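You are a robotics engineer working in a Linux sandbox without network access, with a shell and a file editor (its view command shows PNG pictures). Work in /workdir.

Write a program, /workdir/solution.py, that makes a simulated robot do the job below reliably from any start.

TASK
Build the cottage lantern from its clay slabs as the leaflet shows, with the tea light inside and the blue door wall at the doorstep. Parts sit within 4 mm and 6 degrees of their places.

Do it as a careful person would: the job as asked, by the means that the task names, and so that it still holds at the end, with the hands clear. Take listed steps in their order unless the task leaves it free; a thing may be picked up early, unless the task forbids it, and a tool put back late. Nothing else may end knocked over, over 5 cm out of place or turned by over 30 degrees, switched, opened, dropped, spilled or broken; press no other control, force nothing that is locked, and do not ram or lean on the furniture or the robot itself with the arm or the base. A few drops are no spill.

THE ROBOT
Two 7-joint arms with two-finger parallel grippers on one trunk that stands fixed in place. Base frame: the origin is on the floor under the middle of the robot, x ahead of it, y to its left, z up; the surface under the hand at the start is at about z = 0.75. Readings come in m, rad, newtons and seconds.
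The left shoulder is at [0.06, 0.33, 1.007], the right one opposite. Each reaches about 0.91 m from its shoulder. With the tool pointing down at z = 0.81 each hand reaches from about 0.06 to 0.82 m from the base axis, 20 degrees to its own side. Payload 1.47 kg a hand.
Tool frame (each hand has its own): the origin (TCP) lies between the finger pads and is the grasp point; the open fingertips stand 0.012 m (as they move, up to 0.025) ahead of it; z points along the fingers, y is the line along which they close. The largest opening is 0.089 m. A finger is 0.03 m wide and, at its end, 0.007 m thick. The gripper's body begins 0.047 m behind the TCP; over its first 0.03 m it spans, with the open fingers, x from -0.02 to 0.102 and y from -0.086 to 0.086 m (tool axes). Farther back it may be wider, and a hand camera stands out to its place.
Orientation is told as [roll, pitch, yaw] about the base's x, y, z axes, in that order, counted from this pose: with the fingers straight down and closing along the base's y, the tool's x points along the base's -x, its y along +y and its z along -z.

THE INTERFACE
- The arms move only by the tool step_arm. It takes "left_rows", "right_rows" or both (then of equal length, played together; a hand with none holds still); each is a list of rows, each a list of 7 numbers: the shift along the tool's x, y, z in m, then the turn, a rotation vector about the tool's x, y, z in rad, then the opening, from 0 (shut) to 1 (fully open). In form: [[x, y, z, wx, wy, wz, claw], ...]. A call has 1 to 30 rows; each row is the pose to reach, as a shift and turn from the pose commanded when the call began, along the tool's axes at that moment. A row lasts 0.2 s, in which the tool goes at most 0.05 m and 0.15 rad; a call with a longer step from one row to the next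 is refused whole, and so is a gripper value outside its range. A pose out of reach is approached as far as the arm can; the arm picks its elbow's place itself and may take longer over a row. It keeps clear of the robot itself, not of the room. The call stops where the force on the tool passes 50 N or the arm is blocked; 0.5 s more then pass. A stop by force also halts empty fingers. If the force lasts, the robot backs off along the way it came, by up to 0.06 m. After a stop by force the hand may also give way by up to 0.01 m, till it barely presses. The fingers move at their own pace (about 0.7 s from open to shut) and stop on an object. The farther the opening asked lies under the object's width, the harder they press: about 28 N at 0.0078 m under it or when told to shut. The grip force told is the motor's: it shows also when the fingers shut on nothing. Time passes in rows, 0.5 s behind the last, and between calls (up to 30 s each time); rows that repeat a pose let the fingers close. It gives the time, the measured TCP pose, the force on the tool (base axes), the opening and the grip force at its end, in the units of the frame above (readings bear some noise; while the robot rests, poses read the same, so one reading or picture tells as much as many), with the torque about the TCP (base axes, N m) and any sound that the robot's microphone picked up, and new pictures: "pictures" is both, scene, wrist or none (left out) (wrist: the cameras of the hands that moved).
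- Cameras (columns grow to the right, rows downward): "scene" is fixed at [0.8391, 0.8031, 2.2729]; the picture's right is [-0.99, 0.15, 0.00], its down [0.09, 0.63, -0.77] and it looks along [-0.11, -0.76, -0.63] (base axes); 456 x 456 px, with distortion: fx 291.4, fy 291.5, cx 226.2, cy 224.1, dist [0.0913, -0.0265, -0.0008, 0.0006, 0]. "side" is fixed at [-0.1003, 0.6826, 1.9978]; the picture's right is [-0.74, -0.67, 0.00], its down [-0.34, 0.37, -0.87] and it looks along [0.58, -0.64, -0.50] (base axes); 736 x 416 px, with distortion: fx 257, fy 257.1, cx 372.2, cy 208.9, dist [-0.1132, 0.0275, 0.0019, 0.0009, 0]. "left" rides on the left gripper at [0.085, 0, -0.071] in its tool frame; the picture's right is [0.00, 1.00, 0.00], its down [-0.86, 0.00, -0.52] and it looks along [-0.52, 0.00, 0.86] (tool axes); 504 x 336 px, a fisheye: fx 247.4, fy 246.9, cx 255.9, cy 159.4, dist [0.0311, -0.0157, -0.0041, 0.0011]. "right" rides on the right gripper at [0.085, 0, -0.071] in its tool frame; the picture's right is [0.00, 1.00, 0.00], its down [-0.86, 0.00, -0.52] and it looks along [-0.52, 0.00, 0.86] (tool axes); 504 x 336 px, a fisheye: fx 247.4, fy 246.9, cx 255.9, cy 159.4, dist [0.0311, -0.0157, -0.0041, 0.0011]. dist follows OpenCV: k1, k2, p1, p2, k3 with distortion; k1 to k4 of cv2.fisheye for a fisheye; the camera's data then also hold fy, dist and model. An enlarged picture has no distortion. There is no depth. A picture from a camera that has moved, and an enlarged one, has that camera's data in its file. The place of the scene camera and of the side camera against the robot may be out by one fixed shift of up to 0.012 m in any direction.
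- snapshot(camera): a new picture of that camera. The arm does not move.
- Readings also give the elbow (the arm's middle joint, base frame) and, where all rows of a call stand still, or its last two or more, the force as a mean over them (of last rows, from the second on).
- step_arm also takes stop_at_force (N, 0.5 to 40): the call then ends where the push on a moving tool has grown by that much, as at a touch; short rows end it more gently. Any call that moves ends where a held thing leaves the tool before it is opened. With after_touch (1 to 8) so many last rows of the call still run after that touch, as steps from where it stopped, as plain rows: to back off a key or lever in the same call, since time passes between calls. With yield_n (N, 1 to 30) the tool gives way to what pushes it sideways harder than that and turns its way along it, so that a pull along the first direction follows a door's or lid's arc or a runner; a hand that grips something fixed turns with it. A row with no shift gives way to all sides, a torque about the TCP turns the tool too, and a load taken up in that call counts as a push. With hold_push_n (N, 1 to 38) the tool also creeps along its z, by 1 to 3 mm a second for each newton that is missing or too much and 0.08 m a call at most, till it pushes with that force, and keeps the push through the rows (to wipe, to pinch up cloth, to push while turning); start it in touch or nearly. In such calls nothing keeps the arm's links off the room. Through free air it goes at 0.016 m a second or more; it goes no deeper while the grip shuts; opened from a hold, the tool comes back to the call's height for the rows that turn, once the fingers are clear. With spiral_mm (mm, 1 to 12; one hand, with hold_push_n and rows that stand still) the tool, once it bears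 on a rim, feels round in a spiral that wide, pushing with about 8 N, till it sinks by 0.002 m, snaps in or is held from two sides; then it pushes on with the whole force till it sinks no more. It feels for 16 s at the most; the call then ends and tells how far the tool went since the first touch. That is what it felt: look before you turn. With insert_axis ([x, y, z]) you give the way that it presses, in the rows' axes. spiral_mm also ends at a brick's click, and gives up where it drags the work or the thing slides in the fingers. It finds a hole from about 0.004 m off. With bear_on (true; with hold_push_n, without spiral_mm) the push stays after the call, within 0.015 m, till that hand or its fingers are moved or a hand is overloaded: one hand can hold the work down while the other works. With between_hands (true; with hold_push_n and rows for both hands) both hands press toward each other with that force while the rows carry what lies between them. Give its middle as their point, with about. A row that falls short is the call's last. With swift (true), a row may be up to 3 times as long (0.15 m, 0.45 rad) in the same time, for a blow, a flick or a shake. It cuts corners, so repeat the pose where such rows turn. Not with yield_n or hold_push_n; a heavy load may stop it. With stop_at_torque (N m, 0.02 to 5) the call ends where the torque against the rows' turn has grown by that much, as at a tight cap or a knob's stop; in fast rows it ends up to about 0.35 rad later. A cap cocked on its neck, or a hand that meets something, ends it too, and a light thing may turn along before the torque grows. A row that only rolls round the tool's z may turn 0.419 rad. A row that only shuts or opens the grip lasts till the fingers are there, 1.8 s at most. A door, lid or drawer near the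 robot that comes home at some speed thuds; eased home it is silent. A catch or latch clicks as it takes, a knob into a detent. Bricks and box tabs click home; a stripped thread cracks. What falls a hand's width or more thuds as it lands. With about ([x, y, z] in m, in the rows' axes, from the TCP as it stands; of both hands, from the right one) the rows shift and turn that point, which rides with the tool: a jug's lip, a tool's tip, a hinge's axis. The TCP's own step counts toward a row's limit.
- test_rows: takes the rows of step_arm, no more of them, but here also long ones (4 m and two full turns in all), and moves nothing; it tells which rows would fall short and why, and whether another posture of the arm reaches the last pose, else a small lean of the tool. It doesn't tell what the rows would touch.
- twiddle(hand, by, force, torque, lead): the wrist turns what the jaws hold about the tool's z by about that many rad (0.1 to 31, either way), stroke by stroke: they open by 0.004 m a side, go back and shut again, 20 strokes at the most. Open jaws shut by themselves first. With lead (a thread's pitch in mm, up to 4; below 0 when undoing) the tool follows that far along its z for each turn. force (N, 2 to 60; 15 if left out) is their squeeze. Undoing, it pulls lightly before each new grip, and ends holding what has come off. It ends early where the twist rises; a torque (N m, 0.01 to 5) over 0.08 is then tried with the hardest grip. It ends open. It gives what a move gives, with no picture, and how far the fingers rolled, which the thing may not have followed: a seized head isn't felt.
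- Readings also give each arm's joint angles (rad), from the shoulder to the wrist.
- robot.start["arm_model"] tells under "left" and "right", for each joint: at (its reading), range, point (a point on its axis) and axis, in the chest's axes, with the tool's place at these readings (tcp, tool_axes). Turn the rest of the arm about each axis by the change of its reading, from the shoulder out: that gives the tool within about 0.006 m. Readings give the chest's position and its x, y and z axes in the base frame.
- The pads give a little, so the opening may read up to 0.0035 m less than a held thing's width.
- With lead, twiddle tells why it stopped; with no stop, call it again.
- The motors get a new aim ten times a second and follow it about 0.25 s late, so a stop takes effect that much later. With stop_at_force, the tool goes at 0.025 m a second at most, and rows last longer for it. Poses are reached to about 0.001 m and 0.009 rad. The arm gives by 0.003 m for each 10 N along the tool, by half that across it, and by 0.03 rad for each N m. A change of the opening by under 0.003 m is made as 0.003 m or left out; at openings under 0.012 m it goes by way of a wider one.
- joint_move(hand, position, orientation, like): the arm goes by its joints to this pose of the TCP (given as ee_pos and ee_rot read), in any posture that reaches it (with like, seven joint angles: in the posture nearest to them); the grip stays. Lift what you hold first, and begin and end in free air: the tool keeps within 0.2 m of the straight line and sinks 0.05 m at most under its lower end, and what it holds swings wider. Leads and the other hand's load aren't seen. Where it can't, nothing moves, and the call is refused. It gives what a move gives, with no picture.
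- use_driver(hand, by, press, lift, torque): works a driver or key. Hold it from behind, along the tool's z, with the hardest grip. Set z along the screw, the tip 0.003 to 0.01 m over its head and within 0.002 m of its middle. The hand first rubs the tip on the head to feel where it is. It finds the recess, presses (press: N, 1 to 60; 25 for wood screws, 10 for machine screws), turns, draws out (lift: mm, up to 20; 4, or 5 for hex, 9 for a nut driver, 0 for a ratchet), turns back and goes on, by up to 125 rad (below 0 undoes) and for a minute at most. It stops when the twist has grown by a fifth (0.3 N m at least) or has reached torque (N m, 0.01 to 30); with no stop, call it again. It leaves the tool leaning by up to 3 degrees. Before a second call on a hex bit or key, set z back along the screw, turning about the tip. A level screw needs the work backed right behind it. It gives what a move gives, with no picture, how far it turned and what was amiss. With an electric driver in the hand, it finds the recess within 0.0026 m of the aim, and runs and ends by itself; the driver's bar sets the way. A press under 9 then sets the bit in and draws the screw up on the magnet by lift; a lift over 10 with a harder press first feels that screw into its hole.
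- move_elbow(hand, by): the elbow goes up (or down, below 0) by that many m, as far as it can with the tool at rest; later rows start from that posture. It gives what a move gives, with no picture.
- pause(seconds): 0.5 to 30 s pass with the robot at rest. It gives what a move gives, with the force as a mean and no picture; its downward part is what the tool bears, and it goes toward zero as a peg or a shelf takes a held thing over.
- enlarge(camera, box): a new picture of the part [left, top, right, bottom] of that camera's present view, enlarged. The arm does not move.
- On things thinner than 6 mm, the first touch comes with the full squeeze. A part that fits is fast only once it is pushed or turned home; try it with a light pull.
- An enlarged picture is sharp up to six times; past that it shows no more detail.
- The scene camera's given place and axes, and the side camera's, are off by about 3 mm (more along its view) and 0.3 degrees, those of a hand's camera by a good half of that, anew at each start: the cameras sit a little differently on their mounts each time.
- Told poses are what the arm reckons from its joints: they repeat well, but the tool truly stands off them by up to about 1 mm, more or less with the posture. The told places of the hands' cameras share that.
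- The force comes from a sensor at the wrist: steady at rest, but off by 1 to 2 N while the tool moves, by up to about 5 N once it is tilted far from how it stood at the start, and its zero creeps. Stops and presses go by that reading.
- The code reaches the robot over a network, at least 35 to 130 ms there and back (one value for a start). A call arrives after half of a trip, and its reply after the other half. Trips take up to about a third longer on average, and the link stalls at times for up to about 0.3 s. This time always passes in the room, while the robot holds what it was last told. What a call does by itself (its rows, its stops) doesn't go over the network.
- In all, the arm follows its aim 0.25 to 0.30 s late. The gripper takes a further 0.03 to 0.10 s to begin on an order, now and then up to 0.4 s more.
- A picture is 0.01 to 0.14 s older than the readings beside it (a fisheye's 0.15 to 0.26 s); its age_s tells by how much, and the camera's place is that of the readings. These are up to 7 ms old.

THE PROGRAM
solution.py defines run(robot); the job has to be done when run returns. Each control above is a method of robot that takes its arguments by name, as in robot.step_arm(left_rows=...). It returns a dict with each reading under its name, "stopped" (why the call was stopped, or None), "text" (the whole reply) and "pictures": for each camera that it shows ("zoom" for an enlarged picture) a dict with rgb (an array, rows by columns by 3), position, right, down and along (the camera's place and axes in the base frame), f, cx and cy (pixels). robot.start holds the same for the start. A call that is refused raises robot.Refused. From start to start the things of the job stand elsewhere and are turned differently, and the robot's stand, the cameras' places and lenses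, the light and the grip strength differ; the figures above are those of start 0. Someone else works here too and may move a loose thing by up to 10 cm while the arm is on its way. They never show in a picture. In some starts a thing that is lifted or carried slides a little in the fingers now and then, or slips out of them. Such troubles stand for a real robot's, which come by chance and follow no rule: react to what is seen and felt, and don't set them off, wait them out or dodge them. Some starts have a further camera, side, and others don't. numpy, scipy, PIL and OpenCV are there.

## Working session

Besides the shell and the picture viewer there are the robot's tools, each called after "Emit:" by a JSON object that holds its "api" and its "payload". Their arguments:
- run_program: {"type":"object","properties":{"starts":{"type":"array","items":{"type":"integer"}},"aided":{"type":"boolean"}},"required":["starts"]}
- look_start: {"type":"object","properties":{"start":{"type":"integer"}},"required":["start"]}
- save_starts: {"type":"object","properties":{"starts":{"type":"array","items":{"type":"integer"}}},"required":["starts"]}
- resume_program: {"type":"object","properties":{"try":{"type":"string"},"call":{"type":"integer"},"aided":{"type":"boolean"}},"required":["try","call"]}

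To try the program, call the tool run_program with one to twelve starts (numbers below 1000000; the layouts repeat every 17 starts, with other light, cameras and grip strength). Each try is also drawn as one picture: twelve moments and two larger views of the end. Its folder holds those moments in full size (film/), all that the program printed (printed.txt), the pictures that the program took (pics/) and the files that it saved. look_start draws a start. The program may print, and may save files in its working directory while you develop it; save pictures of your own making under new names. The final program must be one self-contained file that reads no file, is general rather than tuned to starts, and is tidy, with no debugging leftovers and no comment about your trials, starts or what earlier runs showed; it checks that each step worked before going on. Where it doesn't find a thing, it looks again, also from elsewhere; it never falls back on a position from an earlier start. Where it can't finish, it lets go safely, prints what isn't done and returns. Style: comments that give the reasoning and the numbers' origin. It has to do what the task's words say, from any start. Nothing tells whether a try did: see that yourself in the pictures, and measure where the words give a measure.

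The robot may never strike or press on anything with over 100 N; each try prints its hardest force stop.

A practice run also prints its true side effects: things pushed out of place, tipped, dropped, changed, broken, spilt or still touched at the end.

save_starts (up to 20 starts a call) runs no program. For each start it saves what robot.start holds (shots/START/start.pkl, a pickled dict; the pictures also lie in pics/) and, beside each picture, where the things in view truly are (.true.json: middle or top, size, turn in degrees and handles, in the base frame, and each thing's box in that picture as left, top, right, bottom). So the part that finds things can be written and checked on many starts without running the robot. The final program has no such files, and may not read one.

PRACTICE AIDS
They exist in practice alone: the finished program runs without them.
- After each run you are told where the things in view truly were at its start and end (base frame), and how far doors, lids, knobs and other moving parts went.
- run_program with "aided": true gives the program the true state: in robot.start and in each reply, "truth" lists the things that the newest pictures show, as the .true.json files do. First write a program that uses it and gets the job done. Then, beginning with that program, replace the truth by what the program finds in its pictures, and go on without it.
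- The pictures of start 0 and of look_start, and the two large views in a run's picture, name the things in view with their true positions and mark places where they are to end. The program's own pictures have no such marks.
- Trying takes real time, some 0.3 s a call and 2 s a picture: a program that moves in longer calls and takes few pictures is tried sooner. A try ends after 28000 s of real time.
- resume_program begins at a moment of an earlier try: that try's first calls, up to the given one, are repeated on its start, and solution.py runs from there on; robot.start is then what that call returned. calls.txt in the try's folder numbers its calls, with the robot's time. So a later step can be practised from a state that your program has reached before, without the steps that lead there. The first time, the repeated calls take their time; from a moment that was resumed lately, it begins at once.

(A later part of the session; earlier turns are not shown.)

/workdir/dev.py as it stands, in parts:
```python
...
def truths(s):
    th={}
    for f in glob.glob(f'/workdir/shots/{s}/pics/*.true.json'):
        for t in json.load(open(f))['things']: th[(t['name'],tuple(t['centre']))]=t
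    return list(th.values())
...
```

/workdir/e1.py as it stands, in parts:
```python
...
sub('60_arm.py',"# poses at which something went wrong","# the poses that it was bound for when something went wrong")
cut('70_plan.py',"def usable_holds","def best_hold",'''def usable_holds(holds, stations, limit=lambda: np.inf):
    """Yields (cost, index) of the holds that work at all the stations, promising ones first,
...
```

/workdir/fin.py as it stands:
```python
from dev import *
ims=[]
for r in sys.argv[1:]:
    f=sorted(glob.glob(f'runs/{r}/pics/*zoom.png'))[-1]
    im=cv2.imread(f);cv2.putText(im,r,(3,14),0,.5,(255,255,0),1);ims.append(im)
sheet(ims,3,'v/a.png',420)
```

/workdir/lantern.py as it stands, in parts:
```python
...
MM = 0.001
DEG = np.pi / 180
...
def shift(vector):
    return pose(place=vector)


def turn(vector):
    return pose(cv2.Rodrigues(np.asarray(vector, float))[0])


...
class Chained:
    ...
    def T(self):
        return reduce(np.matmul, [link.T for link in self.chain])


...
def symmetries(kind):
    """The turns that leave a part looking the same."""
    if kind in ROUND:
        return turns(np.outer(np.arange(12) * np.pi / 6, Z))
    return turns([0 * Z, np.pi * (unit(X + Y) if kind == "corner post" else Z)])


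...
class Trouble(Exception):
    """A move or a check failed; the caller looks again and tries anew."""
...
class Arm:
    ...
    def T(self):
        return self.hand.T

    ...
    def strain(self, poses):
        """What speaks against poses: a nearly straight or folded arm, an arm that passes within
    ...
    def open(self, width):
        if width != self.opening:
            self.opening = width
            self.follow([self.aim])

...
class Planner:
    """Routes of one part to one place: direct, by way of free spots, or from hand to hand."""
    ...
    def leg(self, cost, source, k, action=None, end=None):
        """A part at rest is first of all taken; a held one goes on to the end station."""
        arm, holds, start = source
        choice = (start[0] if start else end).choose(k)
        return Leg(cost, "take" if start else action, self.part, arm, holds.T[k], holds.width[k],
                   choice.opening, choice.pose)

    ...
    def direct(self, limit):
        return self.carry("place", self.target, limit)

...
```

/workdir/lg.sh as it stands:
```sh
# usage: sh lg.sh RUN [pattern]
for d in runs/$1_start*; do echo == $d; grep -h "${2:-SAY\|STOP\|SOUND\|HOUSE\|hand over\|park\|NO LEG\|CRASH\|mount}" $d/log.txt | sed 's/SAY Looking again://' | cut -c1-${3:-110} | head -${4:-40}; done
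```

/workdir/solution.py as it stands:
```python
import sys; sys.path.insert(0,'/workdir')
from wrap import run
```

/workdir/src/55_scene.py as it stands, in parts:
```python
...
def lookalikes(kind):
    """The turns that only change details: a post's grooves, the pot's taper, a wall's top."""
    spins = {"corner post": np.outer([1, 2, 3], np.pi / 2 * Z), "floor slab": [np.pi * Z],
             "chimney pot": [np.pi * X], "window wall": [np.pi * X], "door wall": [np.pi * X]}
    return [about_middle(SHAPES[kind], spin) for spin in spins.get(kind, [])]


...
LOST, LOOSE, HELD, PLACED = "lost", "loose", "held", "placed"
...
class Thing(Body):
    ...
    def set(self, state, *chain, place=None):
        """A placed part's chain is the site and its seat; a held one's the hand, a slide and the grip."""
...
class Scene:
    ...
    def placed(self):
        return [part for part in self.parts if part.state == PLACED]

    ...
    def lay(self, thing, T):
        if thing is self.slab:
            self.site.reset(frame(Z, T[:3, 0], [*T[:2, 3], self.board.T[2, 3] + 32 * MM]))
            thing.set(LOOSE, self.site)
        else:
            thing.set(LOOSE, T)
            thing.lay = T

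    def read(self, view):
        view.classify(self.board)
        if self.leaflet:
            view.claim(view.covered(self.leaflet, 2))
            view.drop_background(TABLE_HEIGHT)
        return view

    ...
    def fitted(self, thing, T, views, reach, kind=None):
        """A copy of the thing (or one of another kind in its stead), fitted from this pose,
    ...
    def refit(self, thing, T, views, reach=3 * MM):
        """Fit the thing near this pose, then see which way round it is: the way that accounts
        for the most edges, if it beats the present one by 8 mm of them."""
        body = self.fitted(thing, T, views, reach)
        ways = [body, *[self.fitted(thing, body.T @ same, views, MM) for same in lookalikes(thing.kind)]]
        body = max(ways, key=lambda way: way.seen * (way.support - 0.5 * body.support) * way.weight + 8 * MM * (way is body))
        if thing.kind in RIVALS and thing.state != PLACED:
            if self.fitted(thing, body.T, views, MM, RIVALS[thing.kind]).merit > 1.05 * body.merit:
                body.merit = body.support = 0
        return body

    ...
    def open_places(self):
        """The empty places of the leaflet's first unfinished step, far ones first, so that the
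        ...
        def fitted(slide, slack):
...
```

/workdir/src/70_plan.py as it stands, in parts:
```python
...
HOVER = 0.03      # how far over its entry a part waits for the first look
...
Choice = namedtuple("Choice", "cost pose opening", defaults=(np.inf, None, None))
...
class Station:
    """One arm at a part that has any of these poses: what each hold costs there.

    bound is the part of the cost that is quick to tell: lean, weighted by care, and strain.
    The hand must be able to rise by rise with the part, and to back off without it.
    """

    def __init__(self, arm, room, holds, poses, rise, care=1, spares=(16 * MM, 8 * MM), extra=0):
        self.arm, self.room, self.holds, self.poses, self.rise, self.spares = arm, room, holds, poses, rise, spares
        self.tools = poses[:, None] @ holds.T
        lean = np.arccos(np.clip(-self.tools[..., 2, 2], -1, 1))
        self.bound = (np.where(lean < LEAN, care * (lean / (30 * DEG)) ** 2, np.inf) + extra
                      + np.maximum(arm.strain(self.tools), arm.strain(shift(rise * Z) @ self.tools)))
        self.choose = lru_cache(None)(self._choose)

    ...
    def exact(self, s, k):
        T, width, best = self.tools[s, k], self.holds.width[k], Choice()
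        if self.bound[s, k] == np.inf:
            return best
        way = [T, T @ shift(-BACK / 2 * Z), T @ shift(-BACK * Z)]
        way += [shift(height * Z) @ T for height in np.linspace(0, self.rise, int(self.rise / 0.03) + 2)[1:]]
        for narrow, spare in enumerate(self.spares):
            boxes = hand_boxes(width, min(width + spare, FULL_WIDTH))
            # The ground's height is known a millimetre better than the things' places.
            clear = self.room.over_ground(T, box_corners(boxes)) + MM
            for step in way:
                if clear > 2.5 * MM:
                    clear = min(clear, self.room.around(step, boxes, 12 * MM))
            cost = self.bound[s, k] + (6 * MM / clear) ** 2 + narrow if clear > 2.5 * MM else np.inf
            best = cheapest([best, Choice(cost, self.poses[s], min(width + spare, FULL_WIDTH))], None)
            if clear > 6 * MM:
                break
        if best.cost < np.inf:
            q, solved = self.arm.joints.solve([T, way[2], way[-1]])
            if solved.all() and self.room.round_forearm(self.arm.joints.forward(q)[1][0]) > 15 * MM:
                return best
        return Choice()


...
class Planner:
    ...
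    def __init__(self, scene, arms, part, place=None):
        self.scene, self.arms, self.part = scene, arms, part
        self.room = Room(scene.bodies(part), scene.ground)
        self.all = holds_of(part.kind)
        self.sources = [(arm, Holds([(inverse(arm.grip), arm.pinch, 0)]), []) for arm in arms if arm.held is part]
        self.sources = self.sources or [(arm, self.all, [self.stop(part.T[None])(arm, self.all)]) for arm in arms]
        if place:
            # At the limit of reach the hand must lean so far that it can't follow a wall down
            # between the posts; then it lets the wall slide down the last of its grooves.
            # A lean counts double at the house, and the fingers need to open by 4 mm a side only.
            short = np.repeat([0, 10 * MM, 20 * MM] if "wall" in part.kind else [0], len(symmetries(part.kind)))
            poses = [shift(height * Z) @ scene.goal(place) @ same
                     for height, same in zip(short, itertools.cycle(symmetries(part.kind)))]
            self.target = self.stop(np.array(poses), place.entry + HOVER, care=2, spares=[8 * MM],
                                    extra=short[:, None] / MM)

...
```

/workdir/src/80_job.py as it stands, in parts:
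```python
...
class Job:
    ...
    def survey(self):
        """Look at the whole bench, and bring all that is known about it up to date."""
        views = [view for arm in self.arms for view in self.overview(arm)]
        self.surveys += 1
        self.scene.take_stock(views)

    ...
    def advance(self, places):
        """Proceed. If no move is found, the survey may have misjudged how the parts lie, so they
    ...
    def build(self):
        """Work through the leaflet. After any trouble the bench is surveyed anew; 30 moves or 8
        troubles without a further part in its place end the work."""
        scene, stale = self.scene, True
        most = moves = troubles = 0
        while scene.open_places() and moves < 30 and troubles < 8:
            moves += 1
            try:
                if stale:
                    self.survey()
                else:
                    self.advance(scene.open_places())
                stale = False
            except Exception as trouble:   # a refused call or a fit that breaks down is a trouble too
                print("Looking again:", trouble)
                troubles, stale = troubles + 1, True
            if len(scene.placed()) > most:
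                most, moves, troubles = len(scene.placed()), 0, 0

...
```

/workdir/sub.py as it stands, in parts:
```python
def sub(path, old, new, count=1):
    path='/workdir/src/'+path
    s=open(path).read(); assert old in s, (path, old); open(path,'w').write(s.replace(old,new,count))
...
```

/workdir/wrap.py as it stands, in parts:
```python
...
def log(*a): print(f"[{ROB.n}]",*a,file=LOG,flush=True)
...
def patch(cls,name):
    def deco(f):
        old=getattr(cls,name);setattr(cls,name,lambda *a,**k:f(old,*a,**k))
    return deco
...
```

```bash
cd /workdir && cat src/45_view.py src/60_arm.py; cat sub.py build.sh
```

```text
class View(Chained):
    """An enlarged (hence undistorted) picture and the chain of poses that leads to its camera."""

    def __init__(self, picture, chain, hiders=(), wood=None):
        super().__init__(chain)
        self.hiders, self.wood = list(hiders), wood
        self.f, self.centre = picture["f"], np.array([picture["cx"], picture["cy"]])
        self.size = np.array(picture["rgb"].shape[1::-1])
        self.smooth = cv2.GaussianBlur(picture["rgb"].astype(np.float32), (0, 0), 0.8)
        self.evidence = None

    def project(self, points):
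        local = apply(inverse(self.T), points)
        depth = np.maximum(local[..., 2], 1e-3)
        return self.centre + self.f * local[..., :2] / depth[..., None], depth

    def shows(self, points, margin=0):
        pixels, depth = self.project(points)
        return ((pixels > margin) & (pixels < self.size - 1 - margin)).all(-1) & (depth > 0.02)

    def evidence_at(self, pixels, colours):
        pixels = np.clip(pixels.round(), 0, self.size - 1).astype(int)
        return self.evidence[colours, pixels[..., 1], pixels[..., 0]]

    def at_height(self, pixels, height):
        """Where the pixels' rays reach this height."""
        T = self.T
        rays = np.c_[(pixels - self.centre) / self.f, np.ones(len(pixels))] @ T[:3, :3].T
        return T[:3, 3] + rays * ((height - T[2, 3]) / np.minimum(rays[:, 2], -0.05))[:, None]

    def covered(self, body, grow=0, colours=COLOURS):
        """The pixels that the body's pieces of these colours cover, grown by so many."""
        mask = np.zeros(self.size[::-1], np.uint8)
        for corners, colour in body.shape.pieces:
            pixels, depth = self.project(apply(body.T, corners))
            if colour in colours and (depth > 0.01).sum() > 2:
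                cv2.fillConvexPoly(mask, cv2.convexHull(pixels[depth > 0.01].round().astype(np.int32)), 1)
        return cv2.dilate(mask, np.ones((2 * grow + 1,) * 2, np.uint8)) > 0

    def classify(self, board):
        """Set evidence[colour]: +1 where a pixel has that colour, -1 where it shows the ground,
        and a little under 0 where it shows another part, which might stand in front."""
        tone = (tones(self.smooth) - self.wood) / TONE_SPREAD
        chance = np.zeros((len(COLOURS), *tone.shape[:2]), np.float32)
        for colour, *ends, wide in TONES:
            lit, shaded = np.float32(ends) / TONE_SPREAD
            way = shaded - lit
            off = tone - lit - np.clip((tone - lit) @ way / (way @ way), 0, 1)[..., None] * way
            near = (1 + np.einsum("ijk,ijk->ij", off, off) / (8 * wide ** 2)) ** -5 / wide
            chance[colour] = np.maximum(chance[colour], near)
        chance[BOARD] *= 3
        chance[TABLE] *= 3 if board is None else np.where(self.covered(board), 0, 3)
        chance /= chance.sum(0) + 0.002
        parts = chance[GREEN:].sum(0)
        self.evidence = 1.3 * chance - 0.3 - 0.7 * (1 - parts)
        self.evidence[BOARD] = 2 * chance[BOARD] - 1 + parts - chance[GREY]
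        self.evidence[GREY] += 0.9 * chance[TABLE]   # grey clay may pass for the table
        for hider in self.hiders:
            self.evidence[:, self.covered(hider, 3)] = 0

    def drop_background(self, height):
        """Patches of over 250 cm^2 at this height are the room's walls and furniture."""
        for evidence in self.evidence[BLUE:]:
            _, labels, stats, middles = cv2.connectedComponentsWithStats(np.uint8(evidence > 0.05))
            ranges = self.project(self.at_height(middles, height))[1]
            large = stats[:, cv2.CC_STAT_AREA] * (ranges / self.f) ** 2 > 0.025
            evidence[large[labels] & (evidence > 0)] = -0.3

    def claim(self, mask, colours=COLOURS):
        """Something accounts for these colours in the mask: there they speak for nothing else."""
        for colour in colours:
            self.evidence[colour][mask] = np.minimum(self.evidence[colour][mask], 0)

    def without(self, bodies, colour):
        """A copy in which the bodies have claimed their share of this colour, or of its like."""
        view = copy.copy(self)
        view.evidence = self.evidence.copy()
        alike = next((pair for pair in ((CREAM, GREY), (RED, BROWN)) if colour in pair), [colour])
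        for body in bodies:
            if np.isin(body.shape.colours, alike).any():
                view.claim(view.covered(body, 2, alike), [colour])
        return view


def hand_bodies(tool, width):
    """The fingers and the palm, as they hide things from the hand's camera."""
    pad = shift([0, width / 2, tip(width)])
    return [Body(FINGER, tool, pad), Body(FINGER, tool, turn(np.pi * Z) @ pad), Body(PALM, tool)]


def agreement(body, views, others):
    """How well the colours bear the body out (-1 to 1), and how many views' worth of it is seen."""
    shape, T = body.shape, body.T
    points, normals = apply(T, shape.points[:400]), shape.normals[:400] @ T[:3, :3].T
    score = seen = 0
    for view in views:
        eye = view.T[:3, 3]
        facing = (normals * unit(eye - points)).sum(1)
        k = np.flatnonzero((facing > 0.1) & view.shows(points, 2))
        k = k[~hidden(points[k] + 0.3 * MM * normals[k], eye, [body, *others, *view.hiders])]
        score += view.evidence_at(view.project(points[k])[0], shape.colours[k]) @ facing[k]
        seen += facing[k].sum()
    return score / (seen + 1e-9), seen / (len(points) / 4)   # a view shows a quarter of the surface


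# ------------------------------------------------------------------ one arm

DOWN = pose(np.diag([-1.0, 1, -1]))   # the tool's axes at roll = pitch = yaw = 0
FULL_WIDTH = 0.0888                   # the opening that claw = 1 gives
MOUNT = frame(np.array([-0.52, 0, 0.86]), Y, (0.085, 0, -0.071))   # a hand's camera, as specified
MOUNT_SLACK = [.4, .4, .4, .15, .15, .15]   # what it may be out by once it is calibrated
STRETCH = 0.640                       # shoulder to wrist; the arm's model gives 0.649 at most


class Trouble(Exception):
    """A move or a check failed; the caller looks again and tries anew."""


class Blocked(Trouble):
    """A trouble that may come again if the same hold is tried at the same place."""


def camera_pose(picture):
    axes = np.column_stack([picture[name] for name in ("right", "down", "along")])
    return pose(Rotation.from_matrix(axes).as_matrix(), picture["position"])


def between(a, b, stride, swing=0.12):
    """Poses from a (left out) to b, no more than stride (m) and swing (rad) apart."""
    way, spin = b[:3, 3] - a[:3, 3], rotvec(inverse(a) @ b)
    count = int(max(norm(way) / stride, norm(spin) / swing)) + 1
    return [shift(way * k / count) @ a @ turn(spin * k / count) for k in range(1, count + 1)]


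class Kinematics:
    """The arm's joints as robot.start tells them. All methods take many postures at once."""

    def __init__(self, start, side):
        model = start["arm_model"][side]
        chest = pose(np.transpose(start["chest axes"]), start["chest position"])
        self.zero, self.range = np.array(model["at"]), np.array(model["range"])
        self.pivots = apply(chest, np.array(model["point"]))
        self.axes = unit(np.array(model["axis"]) @ chest[:3, :3].T)
        self.tool = chest @ pose(np.transpose(model["tool_axes"]), model["tcp"])
        self.shoulder = self.pivots[0]
        self.twists = np.zeros((7, 4, 4))
        self.twists[:, :3, :3] = np.cross(np.eye(3), self.axes[:, None])
        self.twists[:, :3, 3] = np.cross(self.pivots, self.axes)

    def forward(self, q):
        """The tool's poses, and each joint's pivot and axis."""
        T, pivots, axes = np.tile(np.eye(4), (len(q), 1, 1)), [], []
        for twist, pivot, axis, angle in zip(self.twists, self.pivots, self.axes, (q - self.zero).T):
            pivots.append(T[:, :3, :3] @ pivot + T[:, :3, 3])
            axes.append(T[:, :3, :3] @ axis)
            angle = angle[:, None, None]
            T = T @ (np.eye(4) + np.sin(angle) * twist + (1 - np.cos(angle)) * (twist @ twist))
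        return T @ self.tool, np.stack(pivots, 1), np.stack(axes, 1)

    def wrist(self, poses):
        """Roughly where the wrist is: 0.247 m up the tool, then 0.076 m toward the shoulder."""
        z = poses[..., :3, 2]
        back = poses[..., :3, 3] - 0.247 * z
        aside = self.shoulder + 0.2 * Z - back
        return back + 0.076 * unit(aside - z * (aside * z).sum(-1, keepdims=True))

    def solve(self, poses):
        """Postures with the elbow up for these poses, and whether each is safely in range."""
        poses = np.asarray(poses)
        out = self.wrist(poses) - self.shoulder
        q = np.tile([0, 0.3, 0, 1.6, 0, 1.2, 0], (len(poses), 1))
        q[:, 0] = np.arctan2(out[:, 1], out[:, 0]) * self.axes[0, 2]
        free = np.array([1, 1, 0, 1, 1, 1, 1])   # the third joint would swing the elbow aside
        for attempt in range(24):
            T, pivots, axes = self.forward(q)
            spin = Rotation.from_matrix(poses[:, :3, :3] @ T[:, :3, :3].transpose(0, 2, 1)).as_rotvec()
            error = np.c_[poses[:, :3, 3] - T[:, :3, 3], 0.3 * spin]
            if attempt < 2:
                q[:, 6] += (spin * axes[:, 6]).sum(1)
                continue
            if norm(error).max() < 0.1 * MM:
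                break
            J = np.concatenate([np.cross(axes, T[:, None, :3, 3] - pivots), 0.3 * axes], 2) * free[:, None]
            step = np.linalg.solve(J @ J.transpose(0, 2, 1) + 2e-4 * np.eye(7), J @ error[..., None])[..., 0]
            q += step / np.maximum(1, np.abs(step).max(1, keepdims=True) / 0.35)
            q[:, :6] = np.clip(q[:, :6], self.range[:6, 0] + 0.15, self.range[:6, 1] - 0.15)
        q[:, 6] = (q[:, 6] + np.pi) % (2 * np.pi) - np.pi
        # The robot puts its elbow elsewhere, which shifts the last joint: keep it off its ends.
        return q, ((norm(error) < MM) & (np.abs(q[:, 6]) < self.range[6, 1] - 0.2)
                   & (norm(pivots[:, 5] - self.shoulder) < STRETCH))


class Arm:
    def __init__(self, robot, side):
        self.robot, self.side = robot, side
        self.joints = Kinematics(robot.start, side)
        self.outward = np.sign(self.joints.shoulder[1])
        self.home = shift([0.36, 0.48 * self.outward, 1.08]) @ turn(np.pi * Z) @ DOWN
        self.hand = Link(np.eye(4))   # the tool's pose; a held part hangs on this link
        self.opening = FULL_WIDTH     # the opening asked for
        self.held = self.pinch = None   # the part in the hand, and its width there
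        self.failures = []            # the poses that it was bound for when it was blocked
        self._read(robot.start)
        self.aim = self.T             # the pose last commanded; the tool rests within 0.6 mm of it
        self.lens = robot.start["pictures"][side]
        self.mount, self.biases = MOUNT, []
        self.wood = None

    @property
    def T(self):
        return self.hand.T

    @property
    def grip(self):
        """The held part's pose in the tool's axes."""
        return inverse(self.T) @ self.held.T

    def _read(self, reply):
        axes = Rotation.from_euler("xyz", reply[self.side + "_ee_rot"]).as_matrix()
        self.hand.T = pose(axes, reply[self.side + "_ee_pos"]) @ DOWN
        self.q = np.array(reply[self.side + "_joint angles"])
        self.width = reply[self.side + "_width"]
        self.force = np.array(reply[self.side + "_force"])

    def strain(self, poses):
        """What speaks against poses: a nearly straight or folded arm, an arm that passes within
        0.2 m of the trunk's axis, or an earlier failure close by."""
        shoulder = self.joints.shoulder
        out = self.joints.wrist(poses) - shoulder
        share = np.clip(-(out[..., :2] @ shoulder[:2]) / norm(out[..., :2]) ** 2, 0, 1)
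        possible = ((norm(out) < STRETCH + 0.005) & (norm(out) > 0.2)
                    & (norm(shoulder[:2] + share[..., None] * out[..., :2]) > 0.2))
        cost = np.where(possible, (np.maximum(norm(out) - 0.58, 0) / 0.05) ** 2, np.inf)
        for T in self.failures:
            alike = (poses[..., :3, :3] * T[:3, :3]).sum((-1, -2)) > 1 + 2 * np.cos(20 * DEG)
            cost += 3 * alike * (norm(poses[..., :3, 3] - T[:3, 3]) < 0.03)
        return cost

    def _rows(self, poses):
        steps = [inverse(self.aim) @ T for T in poses]
        claw = min(1.0, self.opening / FULL_WIDTH)
        return {self.side + "_rows": [[*map(float, (*T[:3, 3], *rotvec(T), claw))] for T in steps]}

    def follow(self, poses, **options):
        """Go through the poses, a row each, and rest a row so that pictures are sharp.

        Returns why the robot stopped, or None. Calls are cut at 22 rows, where the turn
        since the call's start is still under half a circle.
        """
        poses = [*poses, poses[-1]]
        for first in range(0, len(poses), 22):
            part = poses[first:first + 22]
            try:
                reply = self.robot.step_arm(**self._rows(part), **options)
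            except self.robot.Refused as refusal:
                return str(refusal)
            self._read(reply)
            way = [T for a, b in zip([self.aim, *part], part) for T in between(a, b, 0.3 * MM)]
            self.aim = min(way, key=lambda T: norm((T - self.T)[:3, 3])) if reply["stopped"] else part[-1]
            apart, turned = offset(self.aim, self.T)
            if apart > 5 * MM or turned > 3 * DEG:
                self.aim = self.T
                return reply["stopped"] or "out of reach"
            if reply["stopped"]:
                return reply["stopped"]
        return None

    def go(self, T, stride=0.03, **options):
        return self.follow(between(self.aim, T, stride), **options)

    def check_hold(self):
        """The pads give by up to 3.5 mm; fingers that have shut further have lost the part."""
        if self.held and self.width < self.pinch - 4.5 * MM:
            part, self.held = self.held, None
            part.set(LOST, part.T)
            raise Trouble(f"the {part.kind} has slipped out of the fingers")

    def insist(self, stopped):
        """Go on only if a move has run to its end, with the load still in the hand."""
        self.check_hold()
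        if stopped:
            raise Blocked(f"the {self.side} arm stopped: {stopped}")

    def swing(self, T, q, halvings=3):
        """Go to a pose by the joints, for a change of posture. The robot may refuse a long
        swing with a load; then the same way is gone in halves, and at last by rows."""
        R = (T @ DOWN)[:3, :3]
        yaw = np.arctan2(R[1, 0], R[0, 0])
        R = turn(-yaw * Z)[:3, :3] @ R
        angles = np.array([np.arctan2(-R[1, 2], R[1, 1]), np.arctan2(-R[2, 0], R[0, 0]), yaw])
        try:
            reply = self.robot.joint_move(hand=self.side, position=T[:3, 3].tolist(),
                                          orientation=angles.tolist(), like=q.tolist())
        except self.robot.Refused:
            if not halvings:
                return self.go(T)
            middle = (self.q + q) / 2
            halfway = self.joints.forward(middle[None])[0][0]
            return self.swing(halfway, middle, halvings - 1) or self.swing(T, q, halvings - 1)
        self._read(reply)
        self.aim = self.T if reply["stopped"] else T
        return reply["stopped"]

    def open(self, width):
        if width != self.opening:
            self.opening = width
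            self.follow([self.aim])

    def facing(self, eye, target, right):
        """The tool's pose that puts the camera at eye, with target in the picture's upper
        half (15 degrees over its axis), where the fingers hide nothing."""
        return frame(target - eye, right, eye) @ turn(-15 * DEG * X) @ inverse(self.mount)

    def picture(self, points):
        """An enlarged picture of as much of these points as the hand's camera sees."""
        palm_edge = apply(self.T, np.array([35, 0, -46]) * MM)
        lens, local = self.lens, apply(inverse(self.T @ self.mount), np.vstack([points, palm_edge]))
        angle = np.arctan2(norm(local[:, :2]), local[:, 2])
        radius = lens["f"] * angle * np.polyval([*lens["dist"][::-1], 1], np.minimum(angle, 1.2) ** 2)
        pixels = [lens["cx"], lens["cy"]] + radius[:, None] * unit(local[:, :2])
        size = np.array(lens["rgb"].shape[1::-1])
        low, high = np.clip([pixels[:-1].min(0), pixels[:-1].max(0)], 0, [size[0], pixels[-1, 1]])
        half = np.maximum((high - low) / 2, size[0] / 12)   # sharp up to six times
        middle = np.clip((low + high) / 2, half, size - half)
        box = [int(round(v)) for v in (*(middle - half), *(middle + half))]
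        return self.robot.enlarge(camera=self.side, box=box)["pictures"]["zoom"]

    def view(self, points):
        """The picture with its camera's chain. The joints' reckoning is out by up to 1 mm."""
        picture = self.picture(points)
        # A picture tells its pose with less noise than the readings have, but with an error of
        # about 1 mm that is fixed in the base's axes: their mean difference gives that.
        told, expected = camera_pose(picture), self.T @ MOUNT
        self.biases.append([(told - expected)[:3, 3], rotvec(told @ inverse(expected))])
        place, spin = np.mean(self.biases, 0)
        self.hand.T = pose((turn(-spin) @ told)[:3, :3], told[:3, 3] - place) @ inverse(MOUNT)
        tool = Link(self.T, [.4, .4, .4, .07, .07, .07])
        return View(picture, [tool, Link(self.mount, MOUNT_SLACK)],
                    hand_bodies(self.T, self.width), self.wood)

    def calibrate(self):
        """The camera sits a few millimetres off its told place. The open fingers, whose places
        are known, show by how much. Their edges lie close together, so the fit is started from
        all round, and the one that bears out most of them is kept."""
        view = View(self.picture(apply(self.T, np.array(box(0.018, 0.06, (-0.02, 0.016))))), [MOUNT])
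        *fingers, palm = hand_bodies(np.eye(4), self.width)
        best = 0
        for start in itertools.product((-4, -2, 0, 2, 4), (-3, 0, 3), (-4, 0, 4)):
            mount = Link(MOUNT, [2.5, 2.5, 2.5, .03, .03, .03])
            mount.T, view.chain = shift(np.array(start) * MM) @ MOUNT, [mount]
            fit(fingers, [view], [palm], cameras=True)
            support = sum(finger.support for finger in fingers)
            if support > best:
                best, self.mount = support, mount.T
def sub(path, old, new, count=1):
    path='/workdir/src/'+path
    s=open(path).read(); assert old in s, (path, old); open(path,'w').write(s.replace(old,new,count))
def cut(path, start, end, new):
    path='/workdir/src/'+path
    s=open(path).read(); a=s.index(start); b=s.index(end,a) if end else len(s); open(path,'w').write(s[:a]+new+s[b:])
cd /workdir; cat src/*.py > lantern.py
```

```bash
cd /workdir && cat > t35.py <<'E'
from dev import *
for s in sorted(int(d) for d in os.listdir('shots') if d.isdigit()):
    tr=truths(s);sl=[t for t in tr if 'slab' in t['name']]
    if sl:
        w=np.array([t['centre'] for t in tr if 'wall' in t['name']]);o=np.array([t['centre'] for t in tr if 'wall' not in t['name'] and 'slab' not in t['name']])
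        print(s,s%17,np.round(sl[0]['centre'],3),sl[0]['yaw'],'walls x',w[:,0].min().round(2),w[:,0].max().round(2),'y',w[:,1].min().round(2),w[:,1].max().round(2),'others',o.min(0)[:2].round(2),o.max(0)[:2].round(2))
E
python3 t35.py; cat t33.py
```

```text
0 0 [ 0.62 -0.08  0.77] -90.0 walls x 0.47 0.68 y 0.12 0.25 others [ 0.4  -0.55] [ 0.72 -0.03]
1 1 [0.57 0.07 0.77] -173.0 walls x 0.43 0.64 y 0.28 0.4 others [ 0.35 -0.3 ] [0.62 0.25]
2 2 [ 0.63 -0.03  0.77] 176.0 walls x 0.48 0.69 y 0.12 0.26 others [ 0.4  -0.53] [0.67 0.02]
3 3 [ 0.68 -0.1   0.77] -90.0 walls x 0.53 0.74 y 0.09 0.22 others [ 0.46 -0.42] [ 0.72 -0.16]
4 4 [0.63 0.01 0.77] -91.0 walls x 0.53 0.74 y 0.22 0.36 others [ 0.49 -0.4 ] [0.76 0.14]
5 5 [ 0.63 -0.01  0.77] -90.0 walls x 0.48 0.69 y 0.18 0.31 others [ 0.43 -0.4 ] [ 0.67 -0.01]
6 6 [ 0.63 -0.03  0.77] -90.0 walls x 0.48 0.69 y 0.16 0.3 others [ 0.41 -0.5 ] [0.67 0.  ]
7 7 [ 0.56 -0.12  0.77] 12.0 walls x 0.41 0.62 y 0.06 0.2 others [ 0.39 -0.44] [ 0.59 -0.11]
8 8 [ 0.69 -0.02  0.77] -90.0 walls x 0.53 0.74 y 0.18 0.3 others [ 0.48 -0.49] [0.72 0.09]
9 9 [ 0.49 -0.07  0.77] 96.0 walls x 0.37 0.58 y 0.1 0.23 others [ 0.36 -0.56] [ 0.61 -0.1 ]
10 10 [ 0.55 -0.04  0.77] -104.0 walls x 0.42 0.64 y 0.16 0.29 others [ 0.37 -0.5 ] [ 0.62 -0.04]
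11 11 [ 0.58 -0.05  0.77] -90.0 walls x 0.42 0.63 y 0.14 0.27 others [ 0.42 -0.53] [ 0.66 -0.08]
12 12 [ 0.65 -0.03  0.77] 101.0 walls x 0.53 0.74 y 0.18 0.3 others [ 0.47 -0.48] [ 0.72 -0.02]
13 13 [0.62 0.01 0.77] -91.0 walls x 0.47 0.68 y 0.2 0.33 others [ 0.44 -0.33] [0.69 0.04]
14 14 [ 0.62 -0.07  0.77] -90.0 walls x 0.47 0.68 y 0.12 0.25 others [ 0.42 -0.46] [0.78 0.05]
15 15 [0.62 0.01 0.77] -89.0 walls x 0.46 0.68 y 0.2 0.33 others [ 0.41 -0.44] [0.66 0.  ]
16 16 [0.51 0.02 0.77] 2.0 walls x 0.37 0.58 y 0.2 0.33 others [ 0.31 -0.46] [0.58 0.04]
from dev import *
job=Job(FakeRobot(8))
def ok(x,y,yaw):
    sc=load('runs/021_start8/020scene.pkl');sc.racks=[];sc.leaflet=None
    for p in sc.parts: p.set(LOST)
    sc.lay(sc.slab,shift([x,y,0])@turn(Z*yaw*DEG))
    for step in sc.steps:
        for pl in sorted(step,key=lambda p:-(sc.site.T@p.T)[0,3]):
            p=[p for p in sc.parts if p.kind==pl.kind and p.state==LOST][0]
            P=Planner(sc,job.arms,p,pl)
            if not any(next(usable_holds(P.all,[P.target(a,P.all)]),None) for a in job.arms): return short(pl.kind)
            p.set(PLACED,sc.site,pl.T,place=pl)
for yaw in map(int,sys.argv[1:]):
    o=[]
    for y in (-.1,-.05,0,.05):
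        for x in np.arange(.62,.76,.015):
            r=ok(x,y,yaw)
            if r: break
        o.append(f"y{y}: {x:.3f} {r}")
    print(yaw,' | '.join(o),flush=True)
```

```bash
cd /workdir && (time python3 t33.py 0 > v/r0.txt) 2>&1 | grep real & cd /workdir && python3 t33.py 12 > v/r12.txt; wait; cat v/r0.txt v/r12.txt
```

```text
real	0m27.291s
0 y-0.1: 0.695 short grey | y-0.05: 0.680 short grey | y0: 0.665 short grey | y0.05: 0.680 short grey
12 y-0.1: 0.665 short grey | y-0.05: 0.680 short grey | y0: 0.695 short grey | y0.05: 0.710 short grey
```

```bash
cd /workdir && cat > e2.py <<'E'
from sub import *
sub('70_plan.py','''    The hand must be able to rise by rise with the part, and to back off without it.
''','''    The hand must be able to rise with the part, by rise from each pose, and to back off without it.
''')
sub('70_plan.py','''        self.arm, self.room, self.holds, self.poses, self.rise, self.spares = arm, room, holds, poses, rise, spares
        self.tools = poses[:, None] @ holds.T
''','''        self.arm, self.room, self.holds, self.poses, self.spares = arm, room, holds, poses, spares
        self.tools, self.rises = poses[:, None] @ holds.T, np.broadcast_to(rise, len(poses))
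        raised = self.tools.copy()
        raised[..., 2, 3] += self.rises[:, None]
''')
sub('70_plan.py','arm.strain(shift(rise * Z) @ self.tools)','arm.strain(raised)')
sub('70_plan.py','''        T, width, best = self.tools[s, k], self.holds.width[k], Choice()
''','''        T, width, rise, best = self.tools[s, k], self.holds.width[k], self.rises[s], Choice()
''')
sub('70_plan.py','np.linspace(0, self.rise, int(self.rise / 0.03) + 2)','np.linspace(0, rise, int(rise / 0.03) + 2)')
sub('70_plan.py','''            short = np.repeat([0, 10 * MM, 20 * MM] if "wall" in part.kind else [0], len(symmetries(part.kind)))
''','''            short = np.arange(0, place.entry - 15 * MM, 10 * MM)[:4] if "wall" in part.kind else [0]
            short = np.repeat(short, len(symmetries(part.kind)))
''')
sub('70_plan.py','''place.entry + HOVER, care=2''','''place.entry + HOVER - short, care=2''')
E
python3 e2.py && sh build.sh && (python3 t33.py 0 90 > v/r0.txt &  python3 t33.py 12 45 > v/r12.txt; wait); cat v/r0.txt v/r12.txt
```

```text
0 y-0.1: 0.710 short grey | y-0.05: 0.710 short grey | y0: 0.695 short grey | y0.05: 0.710 short grey
90 y-0.1: 0.725 door | y-0.05: 0.725 door | y0: 0.725 door | y0.05: 0.725 door
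12 y-0.1: 0.710 short grey | y-0.05: 0.725 short grey | y0: 0.740 short grey | y0.05: 0.740 short grey
45 y-0.1: 0.755 None | y-0.05: 0.755 None | y0: 0.755 None | y0.05: 0.755 None
```

```bash
cd /workdir && cat > e3.py <<'E'
from sub import *
sub('55_scene.py','''        for the most edges, if it beats the present one by 8 mm of them."""
        body = self.fitted(thing, T, views, reach)
        ways = [body, *[self.fitted(thing, body.T @ same, views, MM) for same in lookalikes(thing.kind)]]
''','''        for the most edges, if it beats the present one by 8 mm of them. The slab keeps its way
        round once walls may hide its doorstep."""
        body = self.fitted(thing, T, views, reach)
        built_on = thing is self.slab and any("wall" in part.kind for part in self.placed())
        if built_on and thing.state != LOST:
            return body
        ways = [body, *[self.fitted(thing, body.T @ same, views, MM) for same in lookalikes(thing.kind)]]
''')
sub('80_job.py','''        """Work through the leaflet. After any trouble the bench is surveyed anew; 30 moves or 8
        troubles without a further part in its place end the work."""
        scene, stale = self.scene, True
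        most = moves = troubles = 0
        while scene.open_places() and moves < 30 and troubles < 8:
            moves += 1
            try:
                if stale:
                    self.survey()
                else:
                    self.advance(scene.open_places())
                stale = False
''','''        """Work through the leaflet. The bench is surveyed at first, after any trouble, and when
        all seems done. 30 moves or 8 troubles without a further part in its place end the work."""
        scene, stale = self.scene, True
        most = moves = troubles = 0
        while (stale or scene.open_places()) and moves < 30 and troubles < 8:
            moves += 1
            try:
                if stale:
                    self.survey()
                    stale = False
                else:
                    self.advance(scene.open_places())
                    stale = not scene.open_places()
''')
E
python3 e3.py && sh build.sh && cat >> wrap.py <<'E'

# practice-only: force the early release of walls, and pretend that the slab was moved
FORCE=open('/workdir/force.txt').read().split()
@patch(Planner,'stop')
def _(old,pl,poses,*a,**k):
    if 'short' in FORCE and k.get('care')==2: k['extra']=k['extra'].max()-k['extra']
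    return old(pl,poses,*a,**k)
MOVED=set()
@patch(Job,'set_down')
def _(old,job,leg,place):
    n=len(job.scene.placed())
    if 'slab' in FORCE and place and n in (0,7,14) and n not in MOVED:
        MOVED.add(n);sc=job.scene;log('PRETEND slab moved')
        sc.lay(sc.slab,shift([-.02,.05*(-1)**n,0])@sc.site.T@turn(Z*12*DEG))
        P=Planner(sc,job.arms,leg.part,place);new=P.direct(np.inf)
        if new.action: leg=new
        else: raise Trouble('pretended')
    return old(job,leg,place)
E
echo "short slab" > force.txt; python3 -c "import wrap"
```

```text
(no output)
```

Emit:
{"api": "run_program", "payload": {"starts": [19,20], "aided": true}}

```text
start 19: the program ran to its end; ended at 857 s after 462 calls; force stops 0; side effects: none; picture: runs/024_start19/film.png
truly, at the start (base frame, m): green floor slab middle [0.633, -0.025, 0.773], turned 176.0 degrees; battery tea light middle [0.482, -0.168, 0.778], turned -16.0 degrees; brown corner post middle [0.433, 0.02, 0.806], turned 5.0 degrees; brown corner post middle [0.478, -0.528, 0.762], turned -151.0 degrees; brown corner post middle [0.601, -0.5, 0.796], turned 14.0 degrees; brown corner post middle [0.415, -0.31, 0.796], turned -172.0 degrees; door wall middle [0.55, 0.125, 0.779], turned -90.0 degrees; long grey wall middle [0.48, 0.125, 0.779], turned -90.0 degrees; short grey wall middle [0.48, 0.255, 0.779], turned -90.0 degrees; short grey wall middle [0.55, 0.255, 0.779], turned -90.0 degrees; window wall middle [0.62, 0.125, 0.779], turned -90.0 degrees; window wall middle [0.69, 0.125, 0.779], turned -90.0 degrees; gable wall middle [0.62, 0.255, 0.795], turned -90.0 degrees; gable wall middle [0.69, 0.255, 0.795], turned -90.0 degrees; ridge beam middle [0.396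, -0.163, 0.757], turned -95.0 degrees; crested roof piece middle [0.67, -0.23, 0.795], turned -90.0 degrees
truly, at the end (base frame, m): green floor slab middle [0.633, -0.025, 0.773], turned 176.0 degrees; battery tea light middle [0.633, -0.025, 0.796], turned -59.0 degrees; brown corner post middle [0.698, 0.013, 0.812], turned -4.0 degrees; brown corner post middle [0.568, -0.062, 0.812], turned -94.0 degrees; brown corner post middle [0.692, -0.071, 0.812], turned -94.0 degrees; brown corner post middle [0.575, 0.022, 0.812], turned 86.0 degrees; door wall middle [0.636, 0.017, 0.801], turned 176.0 degrees; long grey wall middle [0.63, -0.067, 0.801], turned -4.0 degrees; short grey wall middle [0.695, -0.03, 0.801], turned -94.0 degrees; short grey wall middle [0.571, -0.02, 0.801], turned 85.0 degrees; window wall middle [0.636, 0.018, 0.839], turned 177.0 degrees; window wall middle [0.63, -0.067, 0.839], turned -4.0 degrees; gable wall middle [0.695, -0.028, 0.855], turned 86.0 degrees; gable wall middle [0.571, -0.021, 0.855], turned 86.0 degrees; ridge beam middle [0.634, -0.024, 0.891], turned -3.0 degrees; crested roof piece middle [0.578, -0.021, 0.887], turned 177.0 degrees
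[35] Looking again: the floor slab isn't where it was
[203] Looking again: the floor slab isn't where it was
[362] Looking again: the floor slab isn't where it was
[462] The lantern is built.
calls 462 sim 857 real 658

start 20: the program ran to its end; ended at 893 s after 509 calls; force stops 0; side effects: none; picture: runs/024_start20/film.png
truly, at the start (base frame, m): green floor slab middle [0.683, -0.101, 0.773], turned -90.0 degrees; battery tea light middle [0.461, -0.199, 0.773], turned -178.0 degrees; brown corner post middle [0.688, -0.415, 0.806], turned 87.0 degrees; brown corner post middle [0.564, -0.349, 0.806], turned 109.0 degrees; brown corner post middle [0.574, -0.164, 0.806], turned 164.0 degrees; brown corner post middle [0.638, -0.342, 0.806], turned -2.0 degrees; door wall middle [0.597, 0.094, 0.779], turned -90.0 degrees; long grey wall middle [0.527, 0.094, 0.779], turned -90.0 degrees; short grey wall middle [0.527, 0.224, 0.779], turned -90.0 degrees; short grey wall middle [0.597, 0.224, 0.779], turned -90.0 degrees; window wall middle [0.667, 0.094, 0.779], turned -90.0 degrees; window wall middle [0.737, 0.094, 0.779], turned -90.0 degrees; gable wall middle [0.667, 0.224, 0.795], turned -90.0 degrees; gable wall middle [0.737, 0.224, 0.795], turned -90.0 degrees; ridge beam middle [0.526, -0.183, 0.778], turned 86.0 degrees; crested roof piece middle [0.718, -0.261, 0.795], turned -90.0 degrees
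truly, at the end (base frame, m): green floor slab middle [0.683, -0.101, 0.773], turned -90.0 degrees; battery tea light middle [0.684, -0.101, 0.796], turned 70.0 degrees; brown corner post middle [0.641, -0.163, 0.812], turned -180.0 degrees; brown corner post middle [0.641, -0.039, 0.812], turned 90.0 degrees; brown corner post middle [0.725, -0.163, 0.812], turned -90.0 degrees; brown corner post middle [0.725, -0.039, 0.812], turned 0.0 degrees; door wall middle [0.641, -0.101, 0.801], turned 90.0 degrees; long grey wall middle [0.725, -0.1, 0.801], turned -90.0 degrees; short grey wall middle [0.684, -0.163, 0.801], turned 180.0 degrees; short grey wall middle [0.683, -0.039, 0.801], turned -180.0 degrees; window wall middle [0.725, -0.101, 0.839], turned -90.0 degrees; window wall middle [0.641, -0.101, 0.839], turned -90.0 degrees; gable wall middle [0.683, -0.163, 0.855], turned 0.0 degrees; gable wall middle [0.684, -0.039, 0.855], turned 0.0 degrees; ridge beam middle [0.684, -0.102, 0.891], turned -90.0 degrees; crested roof piece middle [0.684, -0.156, 0.887], turned -90.0 degrees
[35] Looking again: the floor slab isn't where it was
[92] Looking again: the corner post has slipped out of the fingers
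[223] Looking again: the floor slab isn't where it was
[375] Looking again: the fingers didn't close on the crested roof
[407] Looking again: the floor slab isn't where it was
[509] The lantern is built.
calls 509 sim 893 real 695
```

```bash
cd /workdir && echo "" > force.txt; sh lg.sh 024 'SAY\|STOP\|SOUND\|HOUSE\|stock\|lower.*\(grey\|door\|window\|gable\)\|BLOCKED\|crested' 150 50; python3 fin.py 024_start19 024_start20
```

```text
== runs/024_start19
[22] stock med 0.4 chimney roof@[ 757 -457  797]t4 crested roof@[ 610 -333  795]t0 chimney pot@[ 466 -300  772]t0
[35]   HOUSE 0.12467073827079517
[35]  the floor slab isn't where it was
[53] stock med 0.5 chimney roof@[ 757 -457  796]t4 crested roof@[ 610 -333  795]t0 chimney pot@[ 466 -300  772]t0
[147]   lower post 1 nudge [0. 0.] to [-0.3 -0.4 15.1] F [-0.  0.  0.] BLOCKED
[169]   lower short grey 2 nudge [0. 0.] to [ 0.2  0.1 -4.5] F [-0. -0. -0.] 
[188]   lower door 2 nudge [0. 0.] to [-0.1  0.1 -4.5] F [-0.  0. -0.] 
[203]   HOUSE 0.12804912264059434
[203]  the floor slab isn't where it was
[221] stock med 0.5 chimney roof@[ 758 -457  796]t4 crested roof@[ 610 -333  795]t0 chimney pot@[ 466 -300  772]t0
[228]   lower long grey 2 nudge [0. 0.] to [-0.2 -0.1 -3.6] F [ 0. -0. -0.] 
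[247]   lower short grey 2 nudge [0. 0.] to [ 0.2  0.4 -4. ] F [-0. -0. -0.] 
[264]   lower window 1 nudge [0. 0.] to [ 0.1  0.2 -4.2] F [-0. -0. -0.] 
[282]   lower window 1 nudge [0. 0.] to [ 0.1  0.2 -4.3] F [-0.  0. -1.] 
[299]   lower gable 1 nudge [0. 0.] to [ 0.6  0.2 -4.8] F [-0.  0. -1.] 
[316]   lower gable 1 nudge [0. 0.] to [ 0.5  0.3 -3.7] F [-0. -0. -0.] 
[350] crested roof take:r c1.4 t15 w10 at [ 609. -329.  841.] 0s
[358] crested roof place:r c0.9 t15 w10 at [683. -27. 933.] 0s
[362]   HOUSE 0.2027617097563053
[362]  the floor slab isn't where it was
[381] stock med 0.8 chimney roof@[ 758 -457  796]t4 crested roof@[ 353 -482 1034]t15 chimney pot@[ 466 -300  772]t0
[381] crested roof place:r c0.9 t15 w10 at [683. -27. 931.] 0s
[388]   lower crested roof 1 nudge [0. 0.] to [0.8 0.2 1.6] F [ 0. -0.  0.] 
[391]   check crested roof s0.62/711 placed [ -18.2 -203.6  -92.6]
[391] crested roof take:r c0.5 t0 w10 at [ 670. -230.  842.] 0s
[398] crested roof place:r c0.3 t0 w10 at [578. -20. 934.] 0s
[405]   lower crested roof 1 nudge [0. 0.] to [0.9 0.4 0.9] F [0. 0. 0.] 
[408]   check crested roof s0.70/741 placed [ 0.4 -0.7 -0.5]
[461] stock med 0.8 chimney roof@[633 -24 892]t0 crested roof@[688 -28 885]t1 chimney pot@[633 -25 933]t0
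[462] SAY The lantern is built.
== runs/024_start20
[22] stock med 1.1 beam:err1/7d chimney roof@[ 674 -513  795]t4 crested roof@[ 805 -395  790]t4 chimney pot@[ 559 -390  771]t0
[35]   HOUSE 0.14180939287020183
[35]  the floor slab isn't where it was
[53] stock med 1.0 beam:err1/7d chimney roof@[ 673 -513  795]t4 crested roof@[ 805 -396  790]t4 chimney pot@[ 558 -390  771]t0
[78]   lower post 1 nudge [0. 0.] to [-0.1 -0.  14.2] F [-1. -0. -0.] BLOCKED
[92] STOP step_arm stopped in row 8 (right hand): the held thing left the tool; the commanded pose is now the measured one
[92]  the corner post has slipped out of the fingers
[110] stock med 0.7 beam:err1/7d chimney roof@[ 674 -513  796]t4 crested roof@[ 805 -396  790]t4 chimney pot@[ 558 -390  772]t0
[179]   lower long grey 2 nudge [0. 0.] to [ 0.3 -0.2 -4.8] F [-0. -0. -0.] 
[201]   lower short grey 1 nudge [0. 0.] to [ 0.2  0.5 46.4] F [-0. -0.  2.] BLOCKED
[204]   lower short grey 1 nudge [0. 0.] to [ 0.2  0.  46.7] F [-1. -0.  1.] BLOCKED
[208]   lower short grey 2 nudge [-1.2 -0. ] to [-1.3  0.6 -4.7] F [-0.  0.  0.] 
[223]   HOUSE 0.15935224553872063
[223]  the floor slab isn't where it was
[242] stock med 1.3 beam:err1/7d chimney roof@[ 674 -513  795]t4 crested roof@[ 805 -395  790]t4 chimney pot@[ 559 -390  771]t0
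[248]   lower short grey 2 nudge [0. 0.] to [ 0.3 -0.5 -4.1] F [-0. -0. -0.] 
[267]   lower door 2 nudge [0. 0.] to [-0.1  0.  -4.6] F [0. 0. 0.] 
[284]   lower window 1 nudge [0. 0.] to [ 0.  -0.1 -4.1] F [-0.  0. -0.] 
[302]   lower window 1 nudge [0. 0.] to [ 0.   0.5 -3.6] F [-0. -0. -0.] 
[320]   lower gable 1 nudge [0. 0.] to [-0.2 -0.2 -4.4] F [-0. -0. -0.] 
[344]   lower gable 1 nudge [0. 0.] to [ 0.3  0.3 -4.8] F [ 0. -0. -1.] 
[366] crested roof take:r c1.1 t0 w10 at [ 719. -260.  841.] 0s
[375]  the fingers didn't close on the crested roof
[394] stock med 1.6 chimney roof@[ 675 -513  795]t4 crested roof@[ 806 -395  790]t4 chimney pot@[ 559 -390  771]t0
[394] crested roof take:r c1.1 t0 w10 at [ 675. -230.  841.] 0s
[403] crested roof place:r c0.7 t0 w10 at [ 684. -157.  932.] 0s
[407]   HOUSE 0.1836421315271792
[407]  the floor slab isn't where it was
[425] stock med 0.6 chimney roof@[ 674 -514  796]t4 crested roof@[ 805 -396  790]t4 chimney pot@[ 558 -390  772]t0
[425] crested roof place:r c0.7 t0 w10 at [ 686. -156.  932.] 0s
[432]   lower crested roof 1 nudge [0. 0.] to [0.4 0.3 2.1] F [ 0. -0.  1.] 
[435]   check crested roof s0.73/724 placed [ 0.1 -0.6 -0.6]
[435] crested roof take:r c6.4 t11 w54 at [ 772. -382.  795.] 0s
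[443] crested roof place:r c1.6 t15 w54 at [648. -45. 889.] 0s
[450]   lower crested roof 1 nudge [0. 0.] to [0.2 0.3 0.2] F [ 0. -0.  1.] 
[453]   check crested roof s0.80/518 placed [  -1.5 -110.2   -0.1]
[508] stock med 0.9 chimney roof@[ 684 -101  892]t0 crested roof@[684 -45 886]t1 chimney pot@[ 684 -101  933]t0
[509] SAY The lantern is built.
```

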